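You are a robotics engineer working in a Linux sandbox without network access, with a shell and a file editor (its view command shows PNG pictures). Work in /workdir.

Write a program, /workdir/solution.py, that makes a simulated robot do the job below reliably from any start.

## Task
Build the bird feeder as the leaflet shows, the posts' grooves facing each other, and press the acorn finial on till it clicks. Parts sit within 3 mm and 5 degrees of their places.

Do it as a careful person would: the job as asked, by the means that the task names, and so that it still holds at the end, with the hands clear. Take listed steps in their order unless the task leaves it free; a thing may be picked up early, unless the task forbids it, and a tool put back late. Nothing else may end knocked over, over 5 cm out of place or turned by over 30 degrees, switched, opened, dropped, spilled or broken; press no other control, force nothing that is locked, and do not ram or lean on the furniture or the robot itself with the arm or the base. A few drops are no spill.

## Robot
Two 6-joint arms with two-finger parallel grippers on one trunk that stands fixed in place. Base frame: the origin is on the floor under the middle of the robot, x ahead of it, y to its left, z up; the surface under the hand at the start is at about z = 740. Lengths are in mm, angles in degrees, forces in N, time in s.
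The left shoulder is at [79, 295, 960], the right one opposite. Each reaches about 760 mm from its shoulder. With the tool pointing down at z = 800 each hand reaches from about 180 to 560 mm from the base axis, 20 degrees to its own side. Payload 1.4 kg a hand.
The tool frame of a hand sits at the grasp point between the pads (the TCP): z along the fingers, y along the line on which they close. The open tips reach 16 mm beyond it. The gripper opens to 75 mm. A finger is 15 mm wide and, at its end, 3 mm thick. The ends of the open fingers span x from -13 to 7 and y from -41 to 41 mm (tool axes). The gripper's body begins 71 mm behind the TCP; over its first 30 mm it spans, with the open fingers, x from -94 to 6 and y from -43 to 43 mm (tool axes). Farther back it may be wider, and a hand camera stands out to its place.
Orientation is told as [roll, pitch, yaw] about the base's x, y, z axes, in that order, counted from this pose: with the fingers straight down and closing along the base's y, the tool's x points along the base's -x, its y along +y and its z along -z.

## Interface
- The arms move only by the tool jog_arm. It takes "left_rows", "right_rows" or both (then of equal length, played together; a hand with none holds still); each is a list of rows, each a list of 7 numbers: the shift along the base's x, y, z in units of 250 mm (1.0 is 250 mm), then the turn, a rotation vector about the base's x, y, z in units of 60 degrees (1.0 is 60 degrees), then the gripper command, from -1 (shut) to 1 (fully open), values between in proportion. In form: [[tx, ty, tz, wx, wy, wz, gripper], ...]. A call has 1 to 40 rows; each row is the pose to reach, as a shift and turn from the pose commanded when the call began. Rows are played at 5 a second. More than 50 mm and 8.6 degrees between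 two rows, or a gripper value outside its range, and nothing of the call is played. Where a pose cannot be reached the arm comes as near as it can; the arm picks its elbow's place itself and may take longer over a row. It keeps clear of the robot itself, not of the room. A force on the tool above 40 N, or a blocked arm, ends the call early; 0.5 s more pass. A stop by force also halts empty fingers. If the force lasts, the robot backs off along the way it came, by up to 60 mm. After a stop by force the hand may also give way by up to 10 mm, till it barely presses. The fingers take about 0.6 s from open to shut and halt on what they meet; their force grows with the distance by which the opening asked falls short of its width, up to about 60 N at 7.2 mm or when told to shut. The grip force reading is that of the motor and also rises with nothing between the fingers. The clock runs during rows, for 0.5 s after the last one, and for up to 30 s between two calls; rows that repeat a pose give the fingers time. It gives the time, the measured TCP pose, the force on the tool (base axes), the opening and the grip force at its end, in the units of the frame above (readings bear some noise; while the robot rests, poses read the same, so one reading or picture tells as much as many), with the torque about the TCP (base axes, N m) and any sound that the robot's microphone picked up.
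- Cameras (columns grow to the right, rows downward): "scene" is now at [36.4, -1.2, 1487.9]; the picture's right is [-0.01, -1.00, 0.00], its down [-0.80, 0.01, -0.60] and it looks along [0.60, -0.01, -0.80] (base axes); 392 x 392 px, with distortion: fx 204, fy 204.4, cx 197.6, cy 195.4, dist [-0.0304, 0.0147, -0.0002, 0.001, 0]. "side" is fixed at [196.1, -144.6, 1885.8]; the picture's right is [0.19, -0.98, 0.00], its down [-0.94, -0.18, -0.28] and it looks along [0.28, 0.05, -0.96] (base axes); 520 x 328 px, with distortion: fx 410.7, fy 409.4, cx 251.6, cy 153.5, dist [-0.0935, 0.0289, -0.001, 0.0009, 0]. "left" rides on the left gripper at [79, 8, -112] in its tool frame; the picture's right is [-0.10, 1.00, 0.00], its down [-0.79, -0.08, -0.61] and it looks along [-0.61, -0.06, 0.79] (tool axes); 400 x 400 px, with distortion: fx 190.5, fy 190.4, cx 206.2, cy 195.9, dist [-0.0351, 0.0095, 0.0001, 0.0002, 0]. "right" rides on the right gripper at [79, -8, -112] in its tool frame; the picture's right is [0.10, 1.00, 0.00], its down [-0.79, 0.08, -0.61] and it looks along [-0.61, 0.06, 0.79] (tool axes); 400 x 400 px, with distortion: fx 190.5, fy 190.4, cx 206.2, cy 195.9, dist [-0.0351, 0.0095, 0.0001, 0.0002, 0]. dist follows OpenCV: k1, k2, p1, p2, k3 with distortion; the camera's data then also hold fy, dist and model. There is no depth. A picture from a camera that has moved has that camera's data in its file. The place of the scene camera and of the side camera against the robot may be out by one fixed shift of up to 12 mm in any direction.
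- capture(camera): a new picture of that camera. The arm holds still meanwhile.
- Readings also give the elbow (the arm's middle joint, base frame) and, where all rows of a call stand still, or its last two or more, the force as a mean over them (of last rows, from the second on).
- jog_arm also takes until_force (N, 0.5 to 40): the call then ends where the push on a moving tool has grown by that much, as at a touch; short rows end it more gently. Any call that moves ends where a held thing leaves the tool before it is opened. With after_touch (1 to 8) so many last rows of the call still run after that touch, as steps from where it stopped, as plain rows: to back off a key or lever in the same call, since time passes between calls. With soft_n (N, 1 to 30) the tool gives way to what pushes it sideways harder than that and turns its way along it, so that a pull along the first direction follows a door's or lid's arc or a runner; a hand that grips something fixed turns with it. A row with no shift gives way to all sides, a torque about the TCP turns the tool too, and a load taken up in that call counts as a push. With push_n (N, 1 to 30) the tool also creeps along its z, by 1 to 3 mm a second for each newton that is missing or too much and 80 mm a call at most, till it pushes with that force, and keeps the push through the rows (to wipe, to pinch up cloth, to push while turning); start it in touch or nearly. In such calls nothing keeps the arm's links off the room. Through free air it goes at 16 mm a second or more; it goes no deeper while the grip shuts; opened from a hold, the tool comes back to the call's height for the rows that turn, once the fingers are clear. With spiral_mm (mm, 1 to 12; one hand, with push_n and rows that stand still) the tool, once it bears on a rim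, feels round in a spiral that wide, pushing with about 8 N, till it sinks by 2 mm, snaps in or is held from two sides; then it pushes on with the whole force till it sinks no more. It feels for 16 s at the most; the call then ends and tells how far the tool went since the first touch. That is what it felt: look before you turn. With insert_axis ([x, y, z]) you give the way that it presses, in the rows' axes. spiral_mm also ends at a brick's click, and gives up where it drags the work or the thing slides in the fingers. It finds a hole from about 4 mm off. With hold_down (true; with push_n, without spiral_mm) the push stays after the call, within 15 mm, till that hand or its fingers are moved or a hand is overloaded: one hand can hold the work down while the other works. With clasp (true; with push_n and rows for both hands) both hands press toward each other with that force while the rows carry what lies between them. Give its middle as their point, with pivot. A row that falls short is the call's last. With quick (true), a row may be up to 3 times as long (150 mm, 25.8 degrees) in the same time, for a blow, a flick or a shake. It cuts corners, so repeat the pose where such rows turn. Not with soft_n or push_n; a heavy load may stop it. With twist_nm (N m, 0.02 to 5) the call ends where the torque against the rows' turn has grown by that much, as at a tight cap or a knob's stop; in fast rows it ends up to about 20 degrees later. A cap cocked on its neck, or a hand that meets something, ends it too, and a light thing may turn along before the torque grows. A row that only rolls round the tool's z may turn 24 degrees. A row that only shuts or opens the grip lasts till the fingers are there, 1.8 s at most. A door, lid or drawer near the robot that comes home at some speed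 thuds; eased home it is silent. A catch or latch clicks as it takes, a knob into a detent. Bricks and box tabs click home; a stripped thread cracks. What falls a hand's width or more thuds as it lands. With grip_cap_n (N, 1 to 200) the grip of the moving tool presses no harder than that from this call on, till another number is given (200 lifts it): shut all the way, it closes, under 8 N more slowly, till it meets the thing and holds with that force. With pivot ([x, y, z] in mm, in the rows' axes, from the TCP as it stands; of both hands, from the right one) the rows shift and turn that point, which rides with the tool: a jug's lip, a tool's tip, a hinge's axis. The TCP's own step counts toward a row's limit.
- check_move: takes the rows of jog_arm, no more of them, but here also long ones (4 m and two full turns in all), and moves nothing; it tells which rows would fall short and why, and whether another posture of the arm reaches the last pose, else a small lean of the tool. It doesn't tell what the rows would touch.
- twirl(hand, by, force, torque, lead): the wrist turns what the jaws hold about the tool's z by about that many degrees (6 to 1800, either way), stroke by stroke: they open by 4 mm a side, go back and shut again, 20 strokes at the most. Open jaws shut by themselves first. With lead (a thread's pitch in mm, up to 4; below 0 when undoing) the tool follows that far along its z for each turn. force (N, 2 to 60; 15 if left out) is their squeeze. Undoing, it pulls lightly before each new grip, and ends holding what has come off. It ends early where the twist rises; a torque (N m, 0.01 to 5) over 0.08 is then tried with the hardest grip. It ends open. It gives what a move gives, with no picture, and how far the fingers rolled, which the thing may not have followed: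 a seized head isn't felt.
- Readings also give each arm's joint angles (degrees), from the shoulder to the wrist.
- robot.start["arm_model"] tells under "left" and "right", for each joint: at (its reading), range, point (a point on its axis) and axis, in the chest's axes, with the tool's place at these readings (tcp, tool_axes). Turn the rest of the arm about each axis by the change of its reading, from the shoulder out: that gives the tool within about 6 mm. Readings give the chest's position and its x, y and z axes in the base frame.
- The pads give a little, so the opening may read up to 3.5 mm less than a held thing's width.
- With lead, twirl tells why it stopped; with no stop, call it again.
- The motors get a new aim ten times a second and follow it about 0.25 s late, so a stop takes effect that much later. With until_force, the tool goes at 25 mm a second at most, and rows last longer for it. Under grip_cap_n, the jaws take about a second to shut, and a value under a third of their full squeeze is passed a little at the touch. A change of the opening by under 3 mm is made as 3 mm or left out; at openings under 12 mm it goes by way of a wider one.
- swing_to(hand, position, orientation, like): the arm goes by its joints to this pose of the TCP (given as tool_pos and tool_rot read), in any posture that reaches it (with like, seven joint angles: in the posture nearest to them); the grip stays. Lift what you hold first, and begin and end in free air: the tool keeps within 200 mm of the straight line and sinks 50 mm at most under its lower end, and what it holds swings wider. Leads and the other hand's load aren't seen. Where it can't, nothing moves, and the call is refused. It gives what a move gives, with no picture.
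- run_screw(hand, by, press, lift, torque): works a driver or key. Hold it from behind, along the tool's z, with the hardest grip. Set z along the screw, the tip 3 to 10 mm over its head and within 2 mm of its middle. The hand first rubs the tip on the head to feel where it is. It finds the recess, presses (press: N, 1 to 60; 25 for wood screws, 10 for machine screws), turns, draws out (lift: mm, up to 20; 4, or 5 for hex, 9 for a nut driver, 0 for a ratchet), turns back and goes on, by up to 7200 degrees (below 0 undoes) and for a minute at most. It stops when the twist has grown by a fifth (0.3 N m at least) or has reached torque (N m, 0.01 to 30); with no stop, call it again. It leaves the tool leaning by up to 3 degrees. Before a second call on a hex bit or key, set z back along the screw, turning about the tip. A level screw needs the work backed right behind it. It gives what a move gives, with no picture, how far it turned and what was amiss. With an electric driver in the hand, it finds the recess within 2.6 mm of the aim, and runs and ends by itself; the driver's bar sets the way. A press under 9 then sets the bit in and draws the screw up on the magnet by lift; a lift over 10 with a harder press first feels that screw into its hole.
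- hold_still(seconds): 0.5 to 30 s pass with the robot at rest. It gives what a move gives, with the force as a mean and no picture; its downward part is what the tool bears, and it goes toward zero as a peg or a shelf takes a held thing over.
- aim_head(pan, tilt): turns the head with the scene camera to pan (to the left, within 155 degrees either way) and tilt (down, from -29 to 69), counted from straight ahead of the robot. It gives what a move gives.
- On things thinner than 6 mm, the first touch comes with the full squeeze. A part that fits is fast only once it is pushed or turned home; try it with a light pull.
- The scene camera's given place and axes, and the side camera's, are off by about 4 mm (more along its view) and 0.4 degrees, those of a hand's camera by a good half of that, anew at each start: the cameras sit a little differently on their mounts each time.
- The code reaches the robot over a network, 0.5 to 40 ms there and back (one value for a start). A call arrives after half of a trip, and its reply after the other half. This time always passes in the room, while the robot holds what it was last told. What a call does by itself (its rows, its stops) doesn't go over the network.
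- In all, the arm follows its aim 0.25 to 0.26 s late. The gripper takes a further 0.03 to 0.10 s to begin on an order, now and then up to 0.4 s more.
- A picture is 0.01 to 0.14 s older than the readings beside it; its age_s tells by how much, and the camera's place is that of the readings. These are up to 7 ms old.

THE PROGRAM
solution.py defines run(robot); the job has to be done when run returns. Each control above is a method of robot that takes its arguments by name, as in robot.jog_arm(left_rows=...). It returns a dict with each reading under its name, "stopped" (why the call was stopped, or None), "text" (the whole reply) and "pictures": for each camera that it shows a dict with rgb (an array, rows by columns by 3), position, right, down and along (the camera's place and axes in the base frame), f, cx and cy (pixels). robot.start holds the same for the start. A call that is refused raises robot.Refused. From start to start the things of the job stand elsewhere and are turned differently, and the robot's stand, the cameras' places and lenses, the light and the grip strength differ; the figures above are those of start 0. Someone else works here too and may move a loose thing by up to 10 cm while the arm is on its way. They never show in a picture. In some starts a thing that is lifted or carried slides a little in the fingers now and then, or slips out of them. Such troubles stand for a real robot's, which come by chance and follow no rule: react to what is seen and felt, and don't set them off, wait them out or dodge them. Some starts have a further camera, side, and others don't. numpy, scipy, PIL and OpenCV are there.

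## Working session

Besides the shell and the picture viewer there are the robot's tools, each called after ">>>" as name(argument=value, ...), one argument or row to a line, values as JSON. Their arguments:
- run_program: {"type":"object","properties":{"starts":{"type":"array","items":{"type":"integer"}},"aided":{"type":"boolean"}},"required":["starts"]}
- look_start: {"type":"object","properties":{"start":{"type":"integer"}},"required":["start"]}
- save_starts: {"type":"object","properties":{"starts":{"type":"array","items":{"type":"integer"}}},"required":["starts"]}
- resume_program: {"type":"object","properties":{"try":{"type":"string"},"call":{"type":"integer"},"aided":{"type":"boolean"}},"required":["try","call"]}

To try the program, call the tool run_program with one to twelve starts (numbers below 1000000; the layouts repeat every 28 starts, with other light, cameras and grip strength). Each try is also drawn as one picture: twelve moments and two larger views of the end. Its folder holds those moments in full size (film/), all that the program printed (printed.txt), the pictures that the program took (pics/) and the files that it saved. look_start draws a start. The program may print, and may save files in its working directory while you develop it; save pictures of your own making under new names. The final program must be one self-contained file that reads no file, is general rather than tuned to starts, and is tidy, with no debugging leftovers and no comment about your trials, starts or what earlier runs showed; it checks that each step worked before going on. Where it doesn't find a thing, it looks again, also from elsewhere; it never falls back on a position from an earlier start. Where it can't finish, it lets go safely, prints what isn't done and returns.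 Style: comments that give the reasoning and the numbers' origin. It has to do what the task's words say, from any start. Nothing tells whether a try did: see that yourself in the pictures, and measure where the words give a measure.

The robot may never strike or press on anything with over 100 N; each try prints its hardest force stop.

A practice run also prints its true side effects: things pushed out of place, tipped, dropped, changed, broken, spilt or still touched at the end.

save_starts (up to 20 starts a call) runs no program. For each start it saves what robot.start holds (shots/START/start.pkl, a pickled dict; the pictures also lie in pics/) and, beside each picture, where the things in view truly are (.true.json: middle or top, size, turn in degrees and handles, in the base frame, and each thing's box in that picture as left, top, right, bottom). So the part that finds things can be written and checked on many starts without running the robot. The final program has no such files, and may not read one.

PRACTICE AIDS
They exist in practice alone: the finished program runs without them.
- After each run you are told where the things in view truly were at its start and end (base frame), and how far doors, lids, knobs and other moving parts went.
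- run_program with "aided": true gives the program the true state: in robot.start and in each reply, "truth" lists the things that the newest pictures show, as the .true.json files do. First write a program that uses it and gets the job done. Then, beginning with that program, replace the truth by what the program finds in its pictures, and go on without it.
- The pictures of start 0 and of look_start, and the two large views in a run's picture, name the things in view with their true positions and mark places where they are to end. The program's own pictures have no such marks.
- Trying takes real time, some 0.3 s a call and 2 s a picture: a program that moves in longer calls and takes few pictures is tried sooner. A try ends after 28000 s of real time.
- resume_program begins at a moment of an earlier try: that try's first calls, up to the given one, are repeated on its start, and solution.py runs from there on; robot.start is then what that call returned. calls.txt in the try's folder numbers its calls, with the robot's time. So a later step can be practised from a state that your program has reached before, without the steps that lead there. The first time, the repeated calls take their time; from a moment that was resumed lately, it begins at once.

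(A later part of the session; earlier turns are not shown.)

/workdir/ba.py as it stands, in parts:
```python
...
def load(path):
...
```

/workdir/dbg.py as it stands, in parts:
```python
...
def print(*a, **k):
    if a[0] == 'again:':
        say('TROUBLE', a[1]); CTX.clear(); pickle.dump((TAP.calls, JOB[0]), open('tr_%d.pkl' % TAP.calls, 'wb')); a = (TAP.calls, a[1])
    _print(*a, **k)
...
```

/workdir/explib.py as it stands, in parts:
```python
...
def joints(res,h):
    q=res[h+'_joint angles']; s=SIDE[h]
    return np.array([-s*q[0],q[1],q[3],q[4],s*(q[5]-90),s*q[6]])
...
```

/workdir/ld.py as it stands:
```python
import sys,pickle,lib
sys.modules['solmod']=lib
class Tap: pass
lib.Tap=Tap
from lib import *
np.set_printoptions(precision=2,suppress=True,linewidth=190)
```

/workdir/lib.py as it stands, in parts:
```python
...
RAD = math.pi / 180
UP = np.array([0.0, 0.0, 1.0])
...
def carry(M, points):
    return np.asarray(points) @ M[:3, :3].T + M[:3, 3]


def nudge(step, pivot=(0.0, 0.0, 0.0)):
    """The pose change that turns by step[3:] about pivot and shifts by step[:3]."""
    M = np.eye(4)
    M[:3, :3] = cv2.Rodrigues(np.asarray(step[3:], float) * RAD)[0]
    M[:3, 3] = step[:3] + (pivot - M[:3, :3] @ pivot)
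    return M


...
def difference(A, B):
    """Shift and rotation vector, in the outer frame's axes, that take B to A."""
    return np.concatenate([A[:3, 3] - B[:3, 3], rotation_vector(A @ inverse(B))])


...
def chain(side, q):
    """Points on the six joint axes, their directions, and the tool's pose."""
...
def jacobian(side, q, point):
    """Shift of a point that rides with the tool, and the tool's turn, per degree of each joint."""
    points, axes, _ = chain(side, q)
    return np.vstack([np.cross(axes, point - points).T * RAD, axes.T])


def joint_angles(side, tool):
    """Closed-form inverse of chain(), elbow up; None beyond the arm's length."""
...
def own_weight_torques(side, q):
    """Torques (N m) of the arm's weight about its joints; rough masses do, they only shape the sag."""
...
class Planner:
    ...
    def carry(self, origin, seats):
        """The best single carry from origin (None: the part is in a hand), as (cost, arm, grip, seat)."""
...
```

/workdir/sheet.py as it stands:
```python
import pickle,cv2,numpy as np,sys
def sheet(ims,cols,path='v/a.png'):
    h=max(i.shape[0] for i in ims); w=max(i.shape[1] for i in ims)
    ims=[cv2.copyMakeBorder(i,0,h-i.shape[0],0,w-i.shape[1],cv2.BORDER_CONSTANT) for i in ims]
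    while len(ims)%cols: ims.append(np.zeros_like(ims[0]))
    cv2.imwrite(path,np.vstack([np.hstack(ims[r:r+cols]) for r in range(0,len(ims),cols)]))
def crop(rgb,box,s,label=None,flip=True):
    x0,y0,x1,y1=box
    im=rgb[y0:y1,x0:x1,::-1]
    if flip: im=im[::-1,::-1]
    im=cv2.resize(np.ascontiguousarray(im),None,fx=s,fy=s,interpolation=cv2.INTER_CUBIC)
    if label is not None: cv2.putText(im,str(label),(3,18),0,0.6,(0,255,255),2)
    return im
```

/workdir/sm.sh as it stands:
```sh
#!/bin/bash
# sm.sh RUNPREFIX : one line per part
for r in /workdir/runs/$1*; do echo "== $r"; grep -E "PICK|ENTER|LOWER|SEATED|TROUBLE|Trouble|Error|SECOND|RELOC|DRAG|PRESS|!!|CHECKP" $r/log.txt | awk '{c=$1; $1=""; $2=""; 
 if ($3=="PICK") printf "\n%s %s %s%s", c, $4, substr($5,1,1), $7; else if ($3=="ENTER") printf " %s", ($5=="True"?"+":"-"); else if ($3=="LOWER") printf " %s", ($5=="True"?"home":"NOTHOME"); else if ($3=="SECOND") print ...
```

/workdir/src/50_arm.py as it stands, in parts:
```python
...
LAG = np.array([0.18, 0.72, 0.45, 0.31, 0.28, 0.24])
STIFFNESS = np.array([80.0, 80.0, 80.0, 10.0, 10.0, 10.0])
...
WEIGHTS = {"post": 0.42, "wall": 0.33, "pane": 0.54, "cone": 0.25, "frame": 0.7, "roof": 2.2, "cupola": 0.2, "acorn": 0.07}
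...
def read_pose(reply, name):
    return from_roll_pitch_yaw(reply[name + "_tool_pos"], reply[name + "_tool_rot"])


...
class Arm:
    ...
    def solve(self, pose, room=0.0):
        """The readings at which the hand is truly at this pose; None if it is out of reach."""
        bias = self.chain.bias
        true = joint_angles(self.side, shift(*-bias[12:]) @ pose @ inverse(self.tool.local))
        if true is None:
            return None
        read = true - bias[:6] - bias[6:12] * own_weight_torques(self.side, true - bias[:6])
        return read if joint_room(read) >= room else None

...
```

View /workdir/v/b.png

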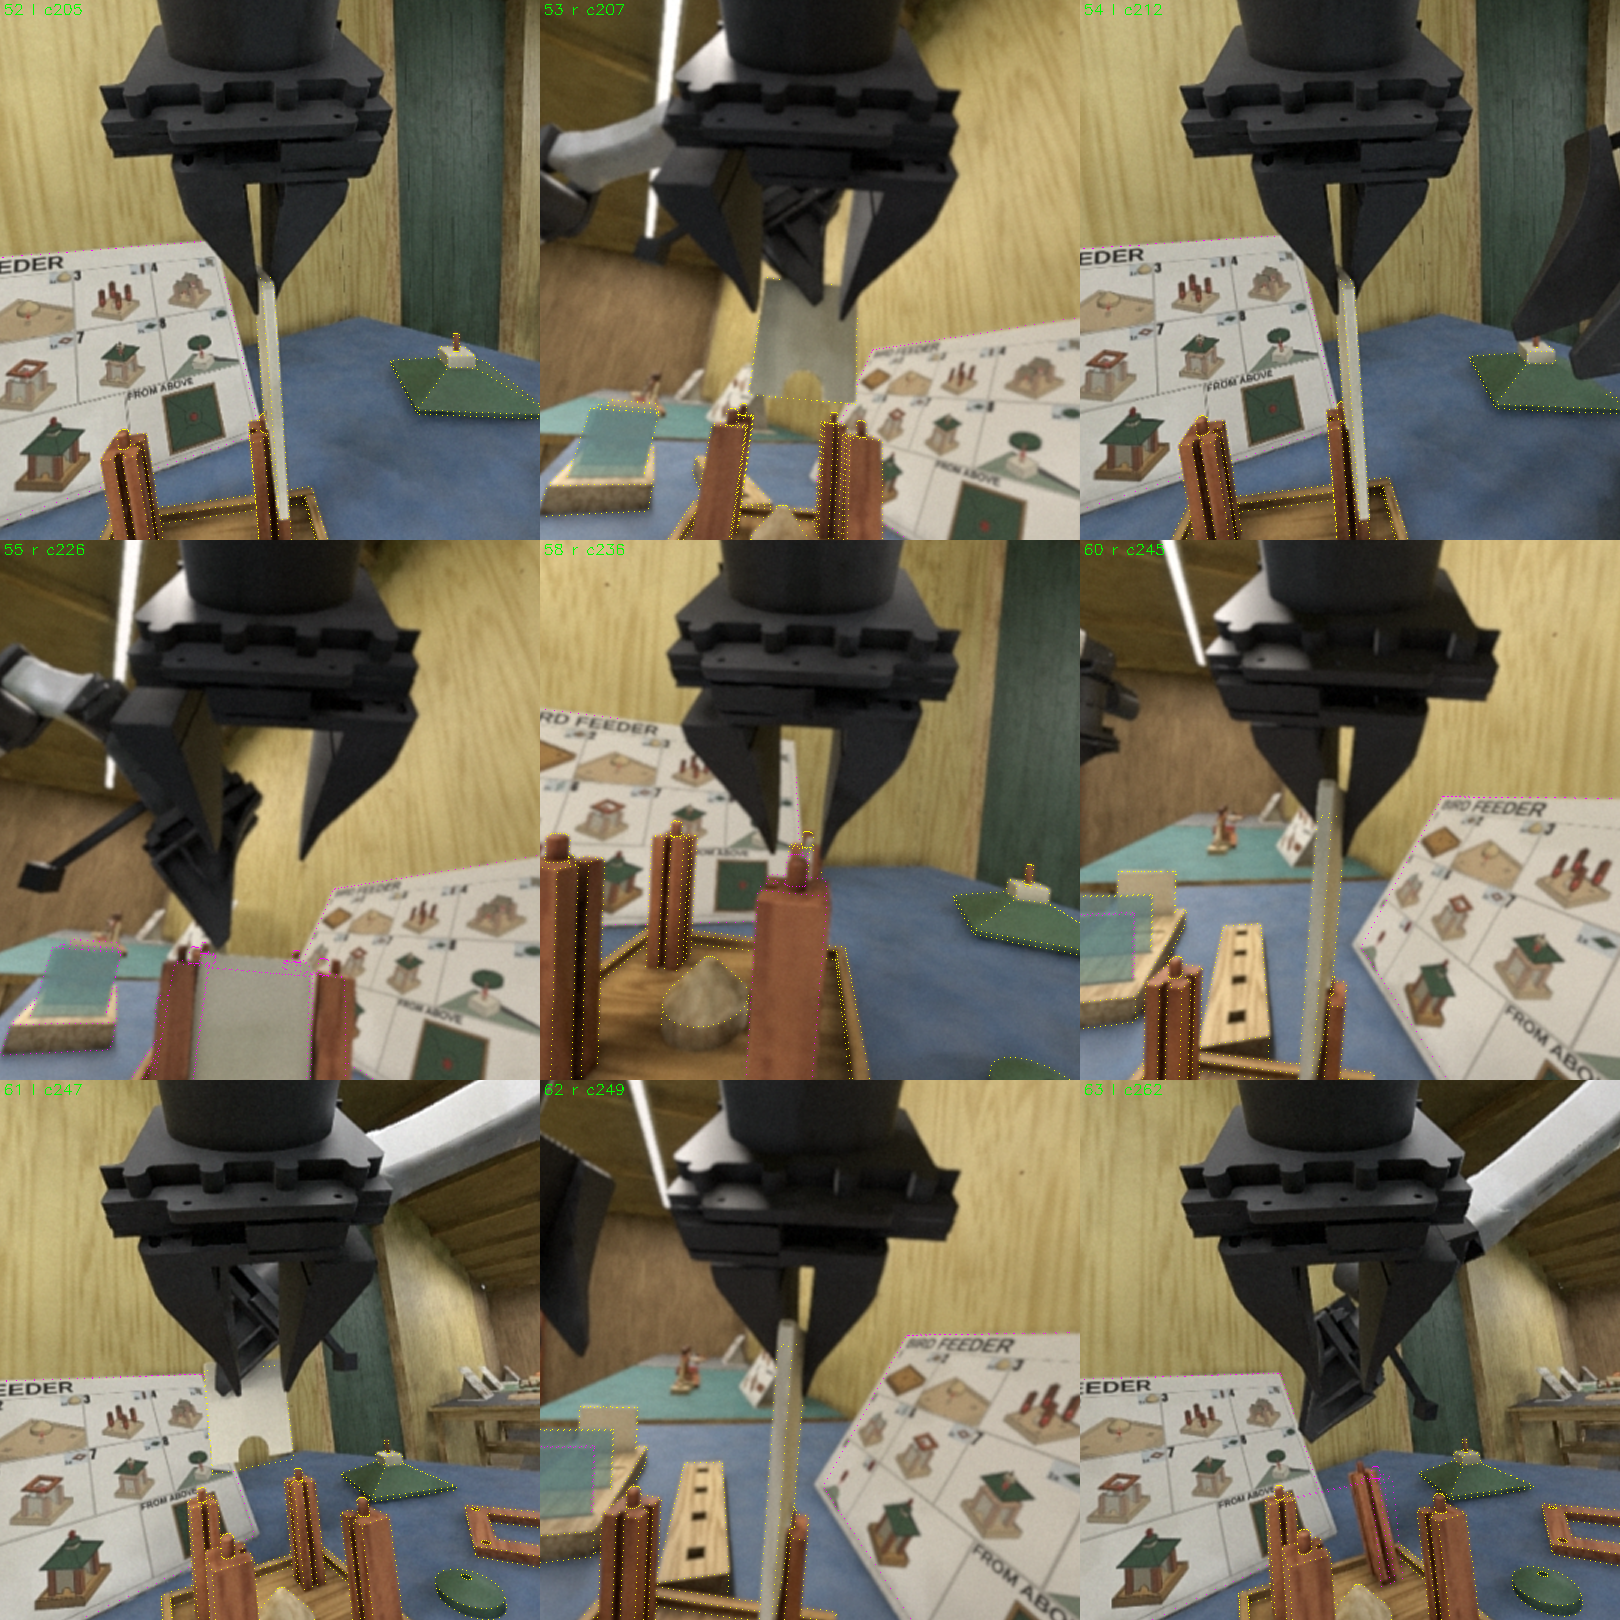

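View /workdir/v/a.png

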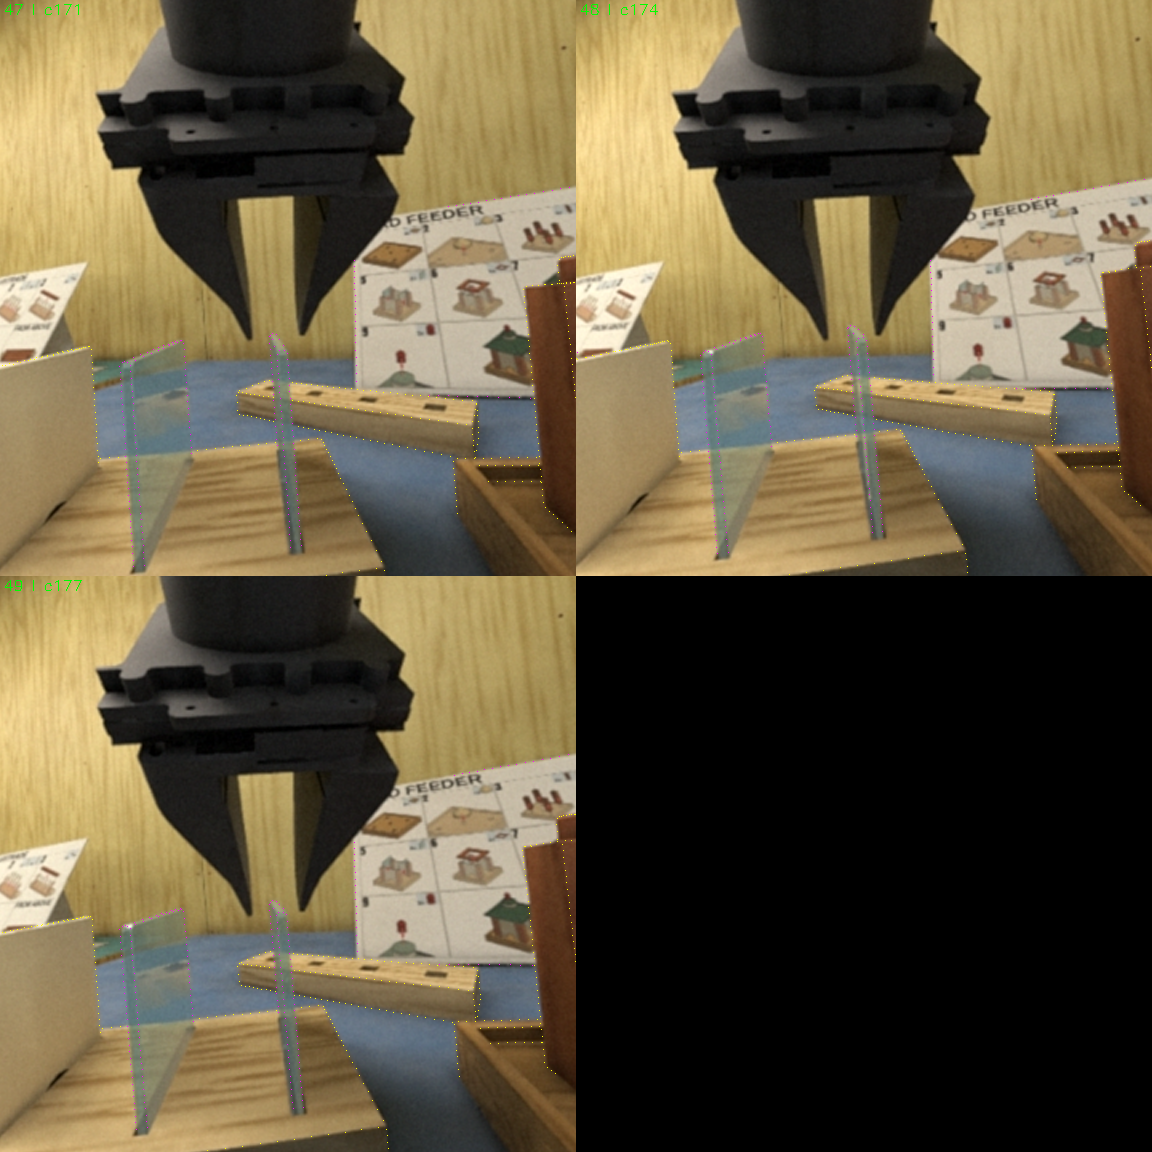

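```bash
cd /workdir && python3 show.py 019_start22 53 55 57 -b 130,0,330,200 -s 3 -r && cp v/a.png v/b.png && cat > t2.py <<'E'
from ld import *
import glob
rows=[]
for f in sorted(glob.glob('runs/019*/moves.pkl')):
    M=pickle.load(open(f,'rb'))
    last={}
    for m in M:
        prev=last.get(m['side']); last[m['side']]=m
        if not m['free'] or prev is None: continue
        n=len(m['path'])
        step=(m['cmd']-prev['cmd']) if n==1 else (m['path'][-1]-m['path'][-2])
        lag=(m['cmd']-m['motors'])*m['way']
        reach=np.hypot(*(chain(m['side'],m['motors'])[2][:2,3]-(60,300*m['side'])))
        rows.append((n,reach,np.abs(step),lag,m['way'],m['load'] is not None))
for j in range(5):
    print('joint',j,'LAG',LAG[j])
    for far in (0,1):
      for lo,hi in ((0,.3),(.3,.6),(.6,1),(1,1.5),(1.5,2.5),(2.5,4),(4,99)):
        for sg in (1,-1):
            v=np.array([r[3][j] for r in rows if lo<=r[2][j]<hi and r[4][j]==sg and (r[1]>520)==far])
            print('   far %d step %.1f-%.1f way %+d n=%3d lag %.2f sd %.2f'%(far,lo,hi,sg,len(v),v.mean() if len(v) else 0,v.std() if len(v) else 0),end='')
        print()
E
python3 t2.py
```

```text
joint 0 LAG 0.18
   far 0 step 0.0-0.3 way +1 n= 32 lag 0.16 sd 0.08   far 0 step 0.0-0.3 way -1 n= 33 lag 0.17 sd 0.13
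   far 0 step 0.3-0.6 way +1 n= 18 lag 0.18 sd 0.07   far 0 step 0.3-0.6 way -1 n=  4 lag 0.21 sd 0.14
   far 0 step 0.6-1.0 way +1 n=  8 lag 0.27 sd 0.14   far 0 step 0.6-1.0 way -1 n=  8 lag 0.14 sd 0.12
   far 0 step 1.0-1.5 way +1 n=  6 lag 0.13 sd 0.10   far 0 step 1.0-1.5 way -1 n=  2 lag 0.30 sd 0.02
   far 0 step 1.5-2.5 way +1 n= 25 lag 0.22 sd 0.18   far 0 step 1.5-2.5 way -1 n= 21 lag 0.21 sd 0.16
   far 0 step 2.5-4.0 way +1 n= 16 lag 0.03 sd 0.16   far 0 step 2.5-4.0 way -1 n= 14 lag 0.16 sd 0.19
   far 0 step 4.0-99.0 way +1 n=  0 lag 0.00 sd 0.00   far 0 step 4.0-99.0 way -1 n=  0 lag 0.00 sd 0.00
   far 1 step 0.0-0.3 way +1 n= 30 lag 0.16 sd 0.06   far 1 step 0.0-0.3 way -1 n= 32 lag 0.21 sd 0.12
   far 1 step 0.3-0.6 way +1 n=  7 lag 0.17 sd 0.09   far 1 step 0.3-0.6 way -1 n=  8 lag 0.23 sd 0.10
   far 1 step 0.6-1.0 way +1 n= 11 lag 0.23 sd 0.04   far 1 step 0.6-1.0 way -1 n= 12 lag 0.20 sd 0.06
   far 1 step 1.0-1.5 way +1 n=  8 lag 0.17 sd 0.07   far 1 step 1.0-1.5 way -1 n=  8 lag 0.17 sd 0.05
   far 1 step 1.5-2.5 way +1 n=  0 lag 0.00 sd 0.00   far 1 step 1.5-2.5 way -1 n=  3 lag 0.15 sd 0.13
   far 1 step 2.5-4.0 way +1 n=  1 lag -0.16 sd 0.00   far 1 step 2.5-4.0 way -1 n=  2 lag 0.25 sd 0.02
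   far 1 step 4.0-99.0 way +1 n=  0 lag 0.00 sd 0.00   far 1 step 4.0-99.0 way -1 n=  0 lag 0.00 sd 0.00
joint 1 LAG 0.72
   far 0 step 0.0-0.3 way +1 n= 13 lag 0.57 sd 0.21   far 0 step 0.0-0.3 way -1 n= 18 lag 0.69 sd 0.25
   far 0 step 0.3-0.6 way +1 n= 17 lag 0.50 sd 0.24   far 0 step 0.3-0.6 way -1 n= 14 lag 0.78 sd 0.35
   far 0 step 0.6-1.0 way +1 n= 15 lag 0.58 sd 0.27   far 0 step 0.6-1.0 way -1 n= 24 lag 0.46 sd 0.30
   far 0 step 1.0-1.5 way +1 n= 28 lag 0.59 sd 0.23   far 0 step 1.0-1.5 way -1 n= 13 lag 0.63 sd 0.29
   far 0 step 1.5-2.5 way +1 n= 35 lag 0.55 sd 0.36   far 0 step 1.5-2.5 way -1 n=  5 lag 0.68 sd 0.45
   far 0 step 2.5-4.0 way +1 n=  5 lag 0.45 sd 0.35   far 0 step 2.5-4.0 way -1 n=  6 lag 0.86 sd 0.09
   far 0 step 4.0-99.0 way +1 n=  0 lag 0.00 sd 0.00   far 0 step 4.0-99.0 way -1 n=  1 lag 1.25 sd 0.00
   far 1 step 0.0-0.3 way +1 n= 11 lag 0.54 sd 0.24   far 1 step 0.0-0.3 way -1 n= 20 lag 0.82 sd 0.39
   far 1 step 0.3-0.6 way +1 n=  6 lag 0.51 sd 0.23   far 1 step 0.3-0.6 way -1 n=  8 lag 1.21 sd 0.51
   far 1 step 0.6-1.0 way +1 n=  7 lag 0.56 sd 0.25   far 1 step 0.6-1.0 way -1 n=  8 lag 0.99 sd 0.16
   far 1 step 1.0-1.5 way +1 n= 20 lag 0.58 sd 0.26   far 1 step 1.0-1.5 way -1 n=  6 lag 1.03 sd 0.34
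   far 1 step 1.5-2.5 way +1 n= 28 lag 0.71 sd 0.29   far 1 step 1.5-2.5 way -1 n=  3 lag 1.00 sd 0.02
   far 1 step 2.5-4.0 way +1 n=  7 lag 0.83 sd 0.25   far 1 step 2.5-4.0 way -1 n=  7 lag 1.06 sd 0.13
   far 1 step 4.0-99.0 way +1 n=  0 lag 0.00 sd 0.00   far 1 step 4.0-99.0 way -1 n=  1 lag 1.26 sd 0.00
joint 2 LAG 0.45
   far 0 step 0.0-0.3 way +1 n= 24 lag 0.09 sd 0.29   far 0 step 0.0-0.3 way -1 n= 17 lag 0.32 sd 0.29
   far 0 step 0.3-0.6 way +1 n= 15 lag 0.24 sd 0.44   far 0 step 0.3-0.6 way -1 n= 10 lag 0.36 sd 0.31
   far 0 step 0.6-1.0 way +1 n= 15 lag 0.13 sd 0.36   far 0 step 0.6-1.0 way -1 n= 18 lag 0.32 sd 0.38
   far 0 step 1.0-1.5 way +1 n= 21 lag 0.54 sd 0.36   far 0 step 1.0-1.5 way -1 n= 13 lag 0.40 sd 0.23
   far 0 step 1.5-2.5 way +1 n= 33 lag 0.37 sd 0.37   far 0 step 1.5-2.5 way -1 n= 10 lag 0.59 sd 0.71
   far 0 step 2.5-4.0 way +1 n=  6 lag 0.35 sd 0.26   far 0 step 2.5-4.0 way -1 n=  9 lag 0.05 sd 0.76
   far 0 step 4.0-99.0 way +1 n=  8 lag 0.41 sd 0.22   far 0 step 4.0-99.0 way -1 n=  0 lag 0.00 sd 0.00
   far 1 step 0.0-0.3 way +1 n=  8 lag -0.09 sd 0.31   far 1 step 0.0-0.3 way -1 n=  3 lag 0.42 sd 0.48
   far 1 step 0.3-0.6 way +1 n=  2 lag 0.38 sd 0.43   far 1 step 0.3-0.6 way -1 n=  4 lag 0.23 sd 0.22
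   far 1 step 0.6-1.0 way +1 n=  8 lag 0.63 sd 0.97   far 1 step 0.6-1.0 way -1 n= 19 lag 0.40 sd 0.59
   far 1 step 1.0-1.5 way +1 n= 12 lag 0.23 sd 0.71   far 1 step 1.0-1.5 way -1 n=  9 lag 0.33 sd 0.71
   far 1 step 1.5-2.5 way +1 n= 12 lag 0.46 sd 0.32   far 1 step 1.5-2.5 way -1 n= 11 lag 0.12 sd 0.65
   far 1 step 2.5-4.0 way +1 n= 17 lag 0.31 sd 1.03   far 1 step 2.5-4.0 way -1 n= 16 lag 0.64 sd 0.57
   far 1 step 4.0-99.0 way +1 n= 13 lag 0.33 sd 0.28   far 1 step 4.0-99.0 way -1 n=  3 lag 0.58 sd 0.52
joint 3 LAG 0.31
   far 0 step 0.0-0.3 way +1 n=  4 lag -0.05 sd 0.27   far 0 step 0.0-0.3 way -1 n=  9 lag 0.36 sd 0.51
   far 0 step 0.3-0.6 way +1 n=  8 lag 0.29 sd 0.28   far 0 step 0.3-0.6 way -1 n= 13 lag 0.39 sd 0.85
   far 0 step 0.6-1.0 way +1 n= 16 lag 0.21 sd 0.27   far 0 step 0.6-1.0 way -1 n= 22 lag 0.37 sd 0.33
   far 0 step 1.0-1.5 way +1 n= 19 lag 0.27 sd 0.31   far 0 step 1.0-1.5 way -1 n= 21 lag 0.42 sd 0.32
   far 0 step 1.5-2.5 way +1 n=  6 lag 0.05 sd 0.50   far 0 step 1.5-2.5 way -1 n= 30 lag 0.36 sd 0.46
   far 0 step 2.5-4.0 way +1 n=  4 lag 0.16 sd 0.28   far 0 step 2.5-4.0 way -1 n= 37 lag 0.53 sd 0.33
   far 0 step 4.0-99.0 way +1 n=  0 lag 0.00 sd 0.00   far 0 step 4.0-99.0 way -1 n=  8 lag 0.55 sd 0.18
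   far 1 step 0.0-0.3 way +1 n= 11 lag 0.14 sd 0.33   far 1 step 0.0-0.3 way -1 n=  8 lag 0.10 sd 0.29
   far 1 step 0.3-0.6 way +1 n=  7 lag 0.05 sd 0.40   far 1 step 0.3-0.6 way -1 n=  6 lag 0.33 sd 0.37
   far 1 step 0.6-1.0 way +1 n= 12 lag 0.01 sd 0.57   far 1 step 0.6-1.0 way -1 n= 17 lag 0.33 sd 0.47
   far 1 step 1.0-1.5 way +1 n=  8 lag 0.35 sd 0.40   far 1 step 1.0-1.5 way -1 n=  7 lag 0.18 sd 0.42
   far 1 step 1.5-2.5 way +1 n=  4 lag 0.56 sd 0.36   far 1 step 1.5-2.5 way -1 n= 16 lag 0.62 sd 0.48
   far 1 step 2.5-4.0 way +1 n=  3 lag 0.22 sd 0.95   far 1 step 2.5-4.0 way -1 n= 24 lag 0.57 sd 0.65
   far 1 step 4.0-99.0 way +1 n=  0 lag 0.00 sd 0.00   far 1 step 4.0-99.0 way -1 n= 12 lag 0.57 sd 0.29
joint 4 LAG 0.28
   far 0 step 0.0-0.3 way +1 n= 47 lag 0.27 sd 0.19   far 0 step 0.0-0.3 way -1 n= 44 lag 0.21 sd 0.13
   far 0 step 0.3-0.6 way +1 n=  9 lag 0.28 sd 0.09   far 0 step 0.3-0.6 way -1 n=  7 lag 0.26 sd 0.14
   far 0 step 0.6-1.0 way +1 n= 13 lag 0.30 sd 0.18   far 0 step 0.6-1.0 way -1 n= 16 lag 0.37 sd 0.14
   far 0 step 1.0-1.5 way +1 n= 13 lag 0.43 sd 0.12   far 0 step 1.0-1.5 way -1 n= 16 lag 0.32 sd 0.17
   far 0 step 1.5-2.5 way +1 n=  6 lag 0.53 sd 0.11   far 0 step 1.5-2.5 way -1 n=  8 lag 0.31 sd 0.21
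   far 0 step 2.5-4.0 way +1 n=  1 lag 0.66 sd 0.00   far 0 step 2.5-4.0 way -1 n=  3 lag 0.25 sd 0.04
   far 0 step 4.0-99.0 way +1 n=  0 lag 0.00 sd 0.00   far 0 step 4.0-99.0 way -1 n=  0 lag 0.00 sd 0.00
   far 1 step 0.0-0.3 way +1 n= 36 lag 0.33 sd 0.16   far 1 step 0.0-0.3 way -1 n= 27 lag 0.26 sd 0.17
   far 1 step 0.3-0.6 way +1 n=  8 lag 0.36 sd 0.18   far 1 step 0.3-0.6 way -1 n=  6 lag 0.25 sd 0.06
   far 1 step 0.6-1.0 way +1 n= 14 lag 0.36 sd 0.14   far 1 step 0.6-1.0 way -1 n=  7 lag 0.22 sd 0.14
   far 1 step 1.0-1.5 way +1 n=  3 lag 0.39 sd 0.29   far 1 step 1.0-1.5 way -1 n=  3 lag 0.07 sd 0.16
   far 1 step 1.5-2.5 way +1 n=  4 lag 0.41 sd 0.27   far 1 step 1.5-2.5 way -1 n=  5 lag 0.32 sd 0.21
   far 1 step 2.5-4.0 way +1 n=  6 lag 0.47 sd 0.21   far 1 step 2.5-4.0 way -1 n=  9 lag 0.45 sd 0.20
   far 1 step 4.0-99.0 way +1 n=  0 lag 0.00 sd 0.00   far 1 step 4.0-99.0 way -1 n=  0 lag 0.00 sd 0.00
```

View /workdir/v/b.png

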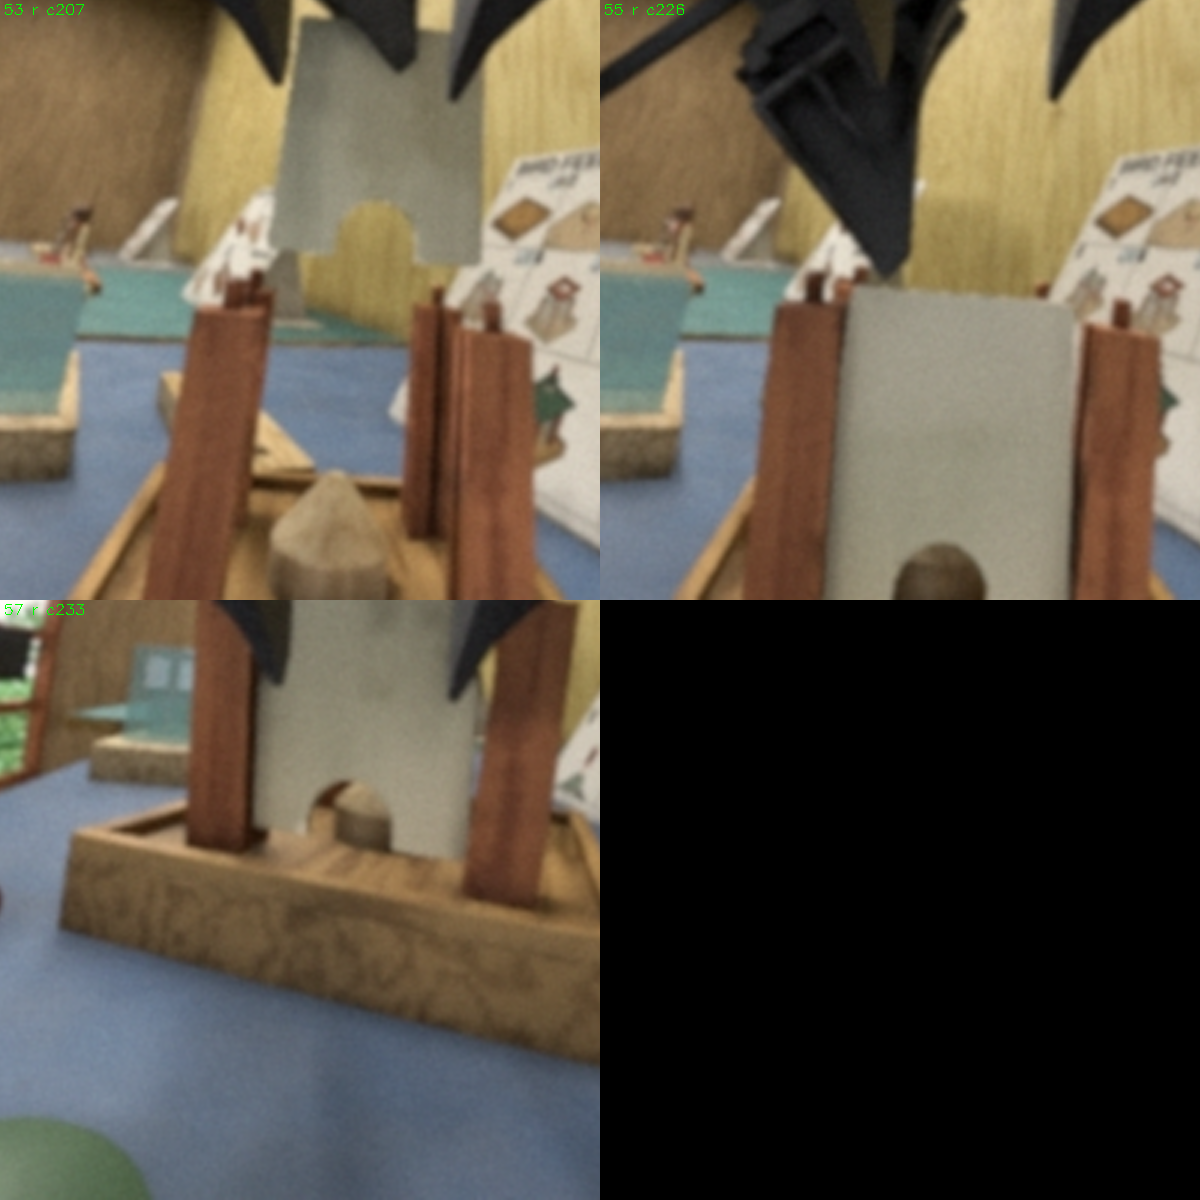

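```bash
cd /workdir && cat > t2.py <<'E'
from ld import *
import glob
from scipy.optimize import least_squares
def jr(r,name,side):
    a=r[name+'_joint angles']; return np.array([-side*a[0],a[1],a[3],a[4],side*(a[5]-90),side*a[6]])
D=[];allrows=[]
for f in sorted(glob.glob('runs/019*/moves.pkl')+glob.glob('runs/013*/moves.pkl')):
    try: M=pickle.load(open(f,'rb'))
    except Exception as e: print(f,e); continue
    C=pickle.load(open(f.replace('moves','calls'),'rb'))
    for side,name in((1,'left'),(-1,'right')):
        rows=[]
        for m in M:
            if m['side']!=side or not m['free'] or 'cmd' not in m: continue
            r=C[m['call']-1][2]
            if 'out of reach' in r['text'] or r['stopped']: break
            q=jr(r,name,side); P=read_pose(r,name)
            D.append(np.concatenate([difference(chain(side,q)[2],P),q-joint_angles(side,P)]))
            rows.append((q,m['cmd'],m['way'],m['load'],m['com'],P,m['path']))
        allrows.append((f,side,rows))
D=np.array(D); print('fk(joints)-pose mean',D.mean(0),'\nsd',D.std(0))
pickle.dump(allrows,open('/tmp/rows.pkl','wb'))
for f,side,rows in allrows:
    R=[r for r in rows if r[3] is None]
    if len(R)<8: continue
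    def res(x):
        out=[]
        for q,cmd,way,*_ in R:
            P=chain(side,cmd)[2].copy(); P[:3,:3]=P[:3,:3]@nudge(np.r_[0,0,0,x[3:]])[:3,:3]; P[:3,3]+=x[:3]
            c=joint_angles(side,P); out.append((c-q-way*LAG)[way!=0])
        return np.concatenate(out)
    s=least_squares(res,np.zeros(6),loss='soft_l1',f_scale=.2)
    print(f[5:16],side,len(R),'aim offset',s.x,'rms %.2f -> %.2f'%(res(np.zeros(6)).std(),res(s.x).std()))
E
python3 t2.py; cat /tmp/src_013/80*.py | sed -n 1,140p | grep -n "def end_first" -A22; ./sm.sh 013 | grep -E "wall|pane|frame|roof|cup"
```

```text
fk(joints)-pose mean [-0.01 -0.01  0.01  0.    0.   -0.   -0.    0.   -0.01  0.    0.   -0.  ] 
sd [0.23 0.25 0.29 0.04 0.05 0.05 0.04 0.05 0.09 0.08 0.04 0.05]
013_start12 1 41 aim offset [-0.73 -0.29 -0.48  0.    0.11  0.03] rms 0.26 -> 0.24
013_start12 -1 30 aim offset [-0.07 -0.1  -0.74  0.06  0.18  0.04] rms 0.28 -> 0.25
013_start2/ 1 32 aim offset [ 0.03 -0.18 -0.41 -0.    0.04 -0.08] rms 0.26 -> 0.26
013_start2/ -1 24 aim offset [-0.53  0.66 -0.52 -0.13  0.16 -0.01] rms 0.25 -> 0.22
013_start5/ 1 41 aim offset [-0.28 -0.26 -0.48 -0.09  0.1   0.02] rms 0.24 -> 0.22
013_start5/ -1 28 aim offset [ 0.04  0.61  0.24 -0.09  0.02 -0.11] rms 0.28 -> 0.27
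013_start7/ 1 46 aim offset [-0.32 -0.29 -0.28  0.02  0.01  0.03] rms 0.33 -> 0.33
013_start7/ -1 34 aim offset [-0.07  0.31 -0.95 -0.13  0.08 -0.01] rms 0.30 -> 0.28
019_start0/ -1 13 aim offset [-0.34  0.74 -0.64 -0.1   0.19 -0.02] rms 0.20 -> 0.16
019_start15 1 24 aim offset [-0.19  0.07 -0.19 -0.05  0.14 -0.05] rms 0.22 -> 0.20
019_start15 -1 10 aim offset [-0.68 -0.01 -0.23  0.03  0.13  0.05] rms 0.22 -> 0.21
019_start22 1 43 aim offset [ 0.01  0.39 -0.12  0.   -0.06 -0.01] rms 0.39 -> 0.38
019_start22 -1 42 aim offset [-0.01  0.73 -1.03 -0.04  0.14  0.04] rms 0.40 -> 0.38
019_start27 1 25 aim offset [-0.06  0.02  0.15 -0.08  0.01 -0.05] rms 0.29 -> 0.29
019_start27 -1 23 aim offset [ 0.22  0.85  0.28 -0.08  0.03 -0.12] rms 0.34 -> 0.32
019_start3/ -1 15 aim offset [ 0.63 -0.18 -0.81  0.12  0.01 -0.01] rms 0.24 -> 0.20
019_start4/ 1 16 aim offset [ 0.25 -0.58 -0.13  0.23  0.    0.04] rms 0.44 -> 0.24
019_start4/ -1 21 aim offset [-0.11  0.65 -0.18 -0.03 -0.03  0.04] rms 0.23 -> 0.22
65:    def end_first(self, aside):
66-        """Dip one end of a panel into its groove, then let the other end down into its own."""
67-        def pose(end, height, lean, outward, across=0.0):
68-            return self.tool(height, (end[0] * outward, aside[1] + across), end * lean, end * PANEL_HALF)
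69-
70-        end = self.choose(((1, 0), (-1, 0)), lambda end: [pose(end, 6, 8, -2), pose(end, -9, 8, 1)])
71-        corner = end * PANEL_HALF
72-        if not self.stroke([(pose(end, 5, 8, -1.5), NO_FORCE, 5), (pose(end, -7, 8, -1.5), NO_FORCE, 4)], corner):
73-            return False
74-        for across in (0, 0, 0.8, -0.8, 1.5, -1.5):
75-            if self.stroke([(pose(end, -8, 9, 1, across), NO_FORCE, 3), (pose(end, -11, 3, 1, across), NO_FORCE, 4)], -corner):
76-                return True
77-        return False
78-
79-    def enter(self, aside):
80-        if self.part.kind == "post":
81-            return self.corner_first(aside, 7, 6)
82-        if self.part.kind == "roof":
83-            return self.corner_first(aside, 37, 2.5)
84-        return self.end_first(aside) if self.part.kind in ("wall", "pane") else self.peck(aside)
85-
86-    def lower(self):
87-        """Down to the bottom of the seat, with a light push; tells whether the part got there."""
143 wall l50 2nd - - - - 2nd
188 wall r30 - - - - 2nd - + home [ 0.3 0.4 -0. ] [0.4 0. 0.1] ck229
229 wall l25 + home [0.3 0.1 0. ] [-0.1 0. 0.1] ck247
247 pane l30 2nd - + NOTHOME [-0.2 0.3 0. ] [-0.1 -0. 0.3] ck272
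272 pane l25 + home [-0.3 -0.1 -0. ] [-0.4 -0. 0.2] ck291
291 frame r15
    300  TROUBLE the frame is not where it was
115 wall l40 - + home [-0.2 0.1 -0. ] [-0.3 0. -0.1] ck140
140 wall l5 + home [0.2 0.1 0. ] [ 0.5 -0. -0.1] ck157
157 pane l15 + home [ 0.1 -0.3 0. ] [-0.5 0. 0.1] ck175
175 pane l10 - - + home [ 0.1 -0.2 0. ] [-0.5 0. 0.3] ck199
199 frame r0 + home [-0.5 -0.1 0.1] [-0.1 -0.2 0.1] ck218
218 roof r20 + home [ 1.3 -0.8 0.3] [-0.1 0.2 -0.1] ck234
234 cupola r20 + home [-0.1 -0.3 -0.2] [ 0.3 0.5 -0. ] ck250
154 wall l50 - - - - 2nd + home [-0.1 0.4 0.5] [-0.7 0.4 -2. ] ck189
189 wall l20 + home [-0.5 0.2 -0. ] [0.4 0. 0.1] ck207
207 pane l25 + home [-0.4 -0.4 0. ] [-0.5 -0. 0.3] ck226
226 pane l20 + NOTHOME [-0. -0.1 0. ] [-0.4 0. 0. ] ck247
247 frame r15 + home [ 0. -0.5 0. ] [ 0. -0. -0.1] ck264
264 roof r25 + home [-0.7 1. 0. ] [ 0. -0. 0.] ck280
280 cupola r40
    288  TROUBLE the cupola is not where it was
    288  RELOCATE cupola
291 cupola l40
145 wall l50 + home [-0.2 0. 0. ] [-0. 0. 0.1] ck166
166 wall l25 2nd + home [-0.2 -0.1 -0. ] [-0.2 -0. -0.2] ck189
189 pane r35 - + home [-0.1 0.3 0. ] [0.1 0. 0. ] ck209
209 pane l25 + home [-0.1 -0. 0. ] [ 0.1 0. -0.4] ck228
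228 frame r15
234 frame r15 + home [ 0.4 -0.1 0.1] [ 0. -0.2 0. ] ck253
253 roof r25 + home [-0.6 0.1 0.3] [-0.1 0.1 0.1] ck269
269 cupola r30 + home [ 0. -0.1 -0.3] [0.2 0.3 0. ] ck287
```

```bash
cd /workdir && cat > t3.py <<'E'
from ld import *
from scipy.optimize import least_squares
from scipy.sparse import lil_matrix
A=[a for a in pickle.load(open('/tmp/rows.pkl','rb')) if len(a[2])>10]
S=[]
for k,(f,side,rows) in enumerate(A):
    for q,cmd,way,load,com,P,path in rows:
        q=joint_angles(side,P)
        sag=np.zeros(6)
        if load:
            J=jacobian(side,q,carry(chain(side,q)[2],com))[:3]; sag=J.T@(WEIGHTS[load]*UP)/1000/RAD/STIFFNESS/RAD
        T=chain(side,q)[2]; Jp=jacobian(side,q,T[:3,3])
        off=np.linalg.solve(Jp,np.block([[np.eye(3),np.zeros((3,3))],[np.zeros((3,3)),T[:3,:3]]]))
        step=np.abs(path[-1]-path[-2]) if len(path)>1 else np.full(6,np.nan)
        S.append(dict(k=k,side=side,q=q,e=cmd-q,way=way,sag=sag,tau=own_weight_torques(side,q),off=off,J=jacobian(side,q,carry(T,(0,0,40))),load=load,n=len(path),step=step))
n=len(A)
def fit(model,p0,show=True):
    def res(x):
        p=x[:len(p0)]; o=x[len(p0):].reshape(n,6)
        r=[(s['e']+s['off']@o[s['k']]-model(s,p))*(s['way']!=0) for s in S]
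        return np.concatenate(r+[(o/(1,1,1,.2,.2,.2)).ravel()*.2])
    s=least_squares(res,np.r_[p0,np.zeros(6*n)],loss='soft_l1',f_scale=.25,max_nfev=12)
    r=res(s.x)[:6*len(S)].reshape(-1,6); ok=np.array([(t['way']!=0).all() for t in S])
    C=np.array([t['J']@x for t,x in zip(S,r)])[ok]
    print('params',s.x[:len(p0)].reshape(-1,6)); print(' joint rms',np.sqrt((r**2).sum(0)/(r!=0).sum(0)),'cart rms',np.sqrt((C**2).mean(0)),ok.sum())
    return s.x,r
fit(lambda s,p:s['way']*p+s['sag'],LAG)
x,r=fit(lambda s,p:s['way']*(p[:6]+p[6:12]*np.abs(s['tau']))+s['sag']*p[12:18]+p[18:24]*s['tau'],np.r_[LAG,np.zeros(6),np.ones(6),np.zeros(6)])
print(x[24:].reshape(n,6))
tau=np.array([s['tau'] for s in S]); print('tau',tau.mean(0),tau.std(0))
for lo,hi in((1,1),(2,2),(3,5),(6,99)):
    m=np.array([lo<=s['n']<=hi for s in S]); w=np.array([s['way'] for s in S])[m]; rr=r[m]*w
    print(lo,hi,m.sum(),'mean',rr.sum(0)/(w!=0).sum(0),'rms',np.sqrt((rr**2).sum(0)/(w!=0).sum(0)))
E
time python3 t3.py
```

```text
params [[0.2  0.65 0.35 0.28 0.29 0.26]]
 joint rms [0.14 0.31 0.45 0.39 0.2  0.19] cart rms [1.31 1.18 1.75 0.24 0.28 0.16] 605
params [[  0.19   0.22   0.09   0.21   0.25   0.27]
 [-68.72   0.04   0.05   0.1    0.29 -11.66]
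 [ -9.78   0.73   1.08   0.6    0.73   4.76]
 [  8.8   -0.    -0.01  -0.1   -0.23  -1.29]]
 joint rms [0.14 0.28 0.45 0.39 0.19 0.19] cart rms [1.23 1.14 1.53 0.22 0.24 0.16] 605
[[-0.27 -0.43  0.22 -0.01 -0.01  0.04]
 [ 0.08  0.11 -0.2   0.05  0.08  0.06]
 [ 0.31 -0.22  0.16 -0.11 -0.02 -0.02]
 [-0.2   0.15 -0.12 -0.02  0.08 -0.02]
 [-0.15  0.02 -0.51 -0.02  0.07 -0.06]
 [ 0.11  0.35  0.4  -0.09 -0.01 -0.06]
 [-0.34 -0.14  0.06  0.03 -0.03 -0.01]
 [-0.23 -0.14 -0.95 -0.04  0.06  0.04]
 [-0.13  0.88 -0.2  -0.1   0.15 -0.05]
 [ 0.08 -0.27  0.46 -0.02 -0.    0.  ]
 [-0.32 -0.45  0.02  0.05  0.06  0.05]
 [ 0.    0.19 -0.25  0.01 -0.06  0.02]
 [ 0.37  0.64 -0.36 -0.   -0.    0.01]
 [-0.   -0.22  0.19 -0.03 -0.01 -0.03]
 [ 0.22  0.11  0.2  -0.02 -0.   -0.06]
 [ 0.66 -0.18 -0.43  0.13 -0.02 -0.  ]
 [ 0.32  0.08 -0.07  0.13 -0.02  0.02]
 [ 0.08  0.32 -0.18  0.   -0.01  0.05]]
tau [ 0.   10.05  5.53  0.54  0.    0.  ] [0.   2.93 0.56 0.39 0.19 0.  ]
1 1 172 mean [ 0.04  0.03 -0.01 -0.01 -0.01 -0.04] rms [0.14 0.32 0.49 0.47 0.22 0.16]
2 2 108 mean [ 0.01  0.01 -0.02  0.06  0.02 -0.01] rms [0.11 0.27 0.42 0.37 0.15 0.17]
3 5 117 mean [-0.01  0.    0.05  0.03  0.02  0.01] rms [0.13 0.22 0.35 0.33 0.16 0.15]
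6 99 360 mean [-0.01 -0.01 -0.02 -0.   -0.    0.03] rms [0.15 0.29 0.46 0.37 0.19 0.22]
real	0m10.201s
user	0m12.297s
sys	0m0.105s
```

```bash
cd /workdir && cat >> t3.py <<'E'
ok=np.array([(t['way']!=0).all() for t in S]); q=np.array([t['q'] for t in S])
for lo,hi in((0,40),(40,55),(55,75),(75,100),(100,125),(125,180)):
    m=ok&(q[:,2]>=lo)&(q[:,2]<hi); C=np.array([t['J']@x for t,x in zip(S,r)])[m]
    print(lo,hi,m.sum(),'mean',r[m].mean(0),'sd',r[m].std(0),'corr23,34,24',np.corrcoef(r[m].T)[[1,2,1],[2,3,3]],'cart',C.std(0)[:3])
# serial correlation for short moves
for j in range(5):
    same=[];opp=[]
    for i in range(1,len(S)):
        a,b=S[i-1],S[i]
        if a['k']==b['k'] and a['way'][j] and b['way'][j] and np.abs(a['q']-b['q']).max()<5: (same if a['way'][j]==b['way'][j] else opp).append((r[i-1,j],r[i,j]))
    print(j,len(same),'same corr %.2f'%np.corrcoef(np.array(same).T)[0,1],len(opp),'opp corr %.2f'%np.corrcoef(np.array(opp).T)[0,1])
E
python3 t3.py | tail -11; python3 - <<'E'
from ld import *
M=pickle.load(open('runs/019_start22/moves.pkl','rb'))
for m in M:
    if 203<=m['call']<=218 and m['side']==1: print(m['call'],len(m['path']),'goal',m['path'][-1],'cmd-goal',m['cmd']-m['path'][-1],'cmd-mot',m['cmd']-m['motors'],m['way'].astype(int))
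E
```

```text
0 40 19 mean [ 0.   -0.04  0.17 -0.04  0.02 -0.02] sd [0.11 0.44 0.82 0.51 0.11 0.16] corr23,34,24 [-0.88 -0.89  0.74] cart [1.07 1.35 1.98]
40 55 79 mean [-0.01 -0.01 -0.    0.03  0.04  0.02] sd [0.09 0.34 0.67 0.49 0.13 0.16] corr23,34,24 [-0.81 -0.86  0.72] cart [1.22 1.01 1.96]
55 75 143 mean [-0.01 -0.02  0.02 -0.04  0.01  0.02] sd [0.11 0.27 0.53 0.44 0.17 0.23] corr23,34,24 [-0.73 -0.81  0.61] cart [1.2  1.38 1.94]
75 100 211 mean [ 0.    0.   -0.04  0.04  0.02  0.  ] sd [0.13 0.23 0.33 0.27 0.18 0.17] corr23,34,24 [-0.68 -0.66  0.36] cart [1.12 1.07 1.09]
100 125 89 mean [ 0.    0.05  0.04 -0.1  -0.05 -0.02] sd [0.19 0.3  0.31 0.39 0.28 0.23] corr23,34,24 [-0.37 -0.63 -0.2 ] cart [1.58 1.01 1.46]
125 180 64 mean [ 0.03 -0.03 -0.01  0.01 -0.01 -0.05] sd [0.2  0.26 0.22 0.32 0.21 0.21] corr23,34,24 [-0.61 -0.45 -0.16] cart [1.02 0.91 0.87]
0 141 same corr 0.72 88 opp corr 0.66
1 187 same corr 0.27 90 opp corr 0.40
2 160 same corr 0.33 134 opp corr 0.12
3 195 same corr 0.40 97 opp corr 0.07
4 134 same corr 0.59 110 opp corr 0.11
203 6 goal [ -3.03  -6.72 143.77  -4.69  -0.44   0.81] cmd-goal [ 0.   -0.8  -0.54  0.07 -0.    0.  ] cmd-mot [ 0.11 -0.44 -0.76  0.3  -0.13 -0.08] [ 0 -1 -1  1  0  0]
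204 23 goal [-45.05  54.96  31.98  47.11  14.53  16.6 ] cmd-goal [-0.31  0.58 -0.55  0.08  0.38  0.28] cmd-mot [-0.1   0.8  -1.29  0.77  0.23  0.11] [-1  1 -1  1  1  1]
208 1 goal [-45.05  52.9   38.03  43.21  14.67  17.07] cmd-goal [ 0.31 -0.86  0.35 -0.47  0.04  0.28] cmd-mot [ 0.21 -1.35 -0.36 -0.17  0.1   0.15] [ 1 -1  1 -1  0  1]
209 1 goal [-45.07  52.87  38.13  43.11  14.65  16.98] cmd-goal [ 0.   -0.86 -0.55  0.12  0.04 -0.26] cmd-mot [ 0.1  -0.62 -0.32  0.32  0.01  0.01] [ 0 -1 -1  1  0 -1]
210 1 goal [-45.07  52.86  38.15  43.09  14.65  16.96] cmd-goal [0.   0.58 0.35 0.1  0.04 0.28] cmd-mot [-0.02  0.44 -0.7   0.68  0.1   0.35] [0 1 1 1 0 1]
211 1 goal [-45.07  52.86  38.17  43.08  14.64  16.95] cmd-goal [ 0.   -0.86 -0.85  0.09  0.04  0.28] cmd-mot [-0.08 -0.7  -0.94  0.23  0.22  0.08] [ 0 -1 -1  1  0  1]
213 3 goal [-42.93  36.28  73.82  13.89   9.96  19.14] cmd-goal [ 0.31 -0.86  0.1  -0.62 -0.33  0.29] cmd-mot [ 0.18 -1.1   0.44 -0.71 -0.08  0.56] [ 1 -1  1 -1 -1  1]
214 3 goal [-43.06  36.67  75.01  12.27   9.91  18.88] cmd-goal [-0.31  0.58  0.15 -0.63  0.35  0.02] cmd-mot [-0.22  0.47  0.98 -0.76  0.28  0.02] [-1  1  1 -1  1  0]
215 3 goal [-43.06  36.7   75.18  12.06   9.91  18.88] cmd-goal [ 0.   -0.86  0.15 -0.63  0.01  0.02] cmd-mot [-0.05 -0.82  0.28 -0.21 -0.03  0.04] [ 0 -1  1 -1  0  0]
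216 10 goal [-46.35  39.84  70.15  16.06  17.53  15.34] cmd-goal [-0.19  0.79 -0.58  0.62  0.67 -0.51] cmd-mot [-0.33  0.42 -0.17  0.24  0.62 -0.05] [-1  1 -1  1  1 -1]
217 8 goal [-45.61  45.53  58.54  26.87  15.65  16.34] cmd-goal [ 0.26  0.87 -0.49  1.18 -0.52  0.26] cmd-mot [ 0.32  1.04  0.19  1.17 -0.4   0.47] [ 1  1 -1  1 -1  1]
218 8 goal [-45.68  45.67  58.28  27.16  16.19  16.9 ] cmd-goal [ 0.27  0.87 -0.49  1.18 -0.52  0.26] cmd-mot [ 0.21  0.7  -0.74  0.58 -0.13  0.19] [ 1  1 -1  1 -1  1]
```

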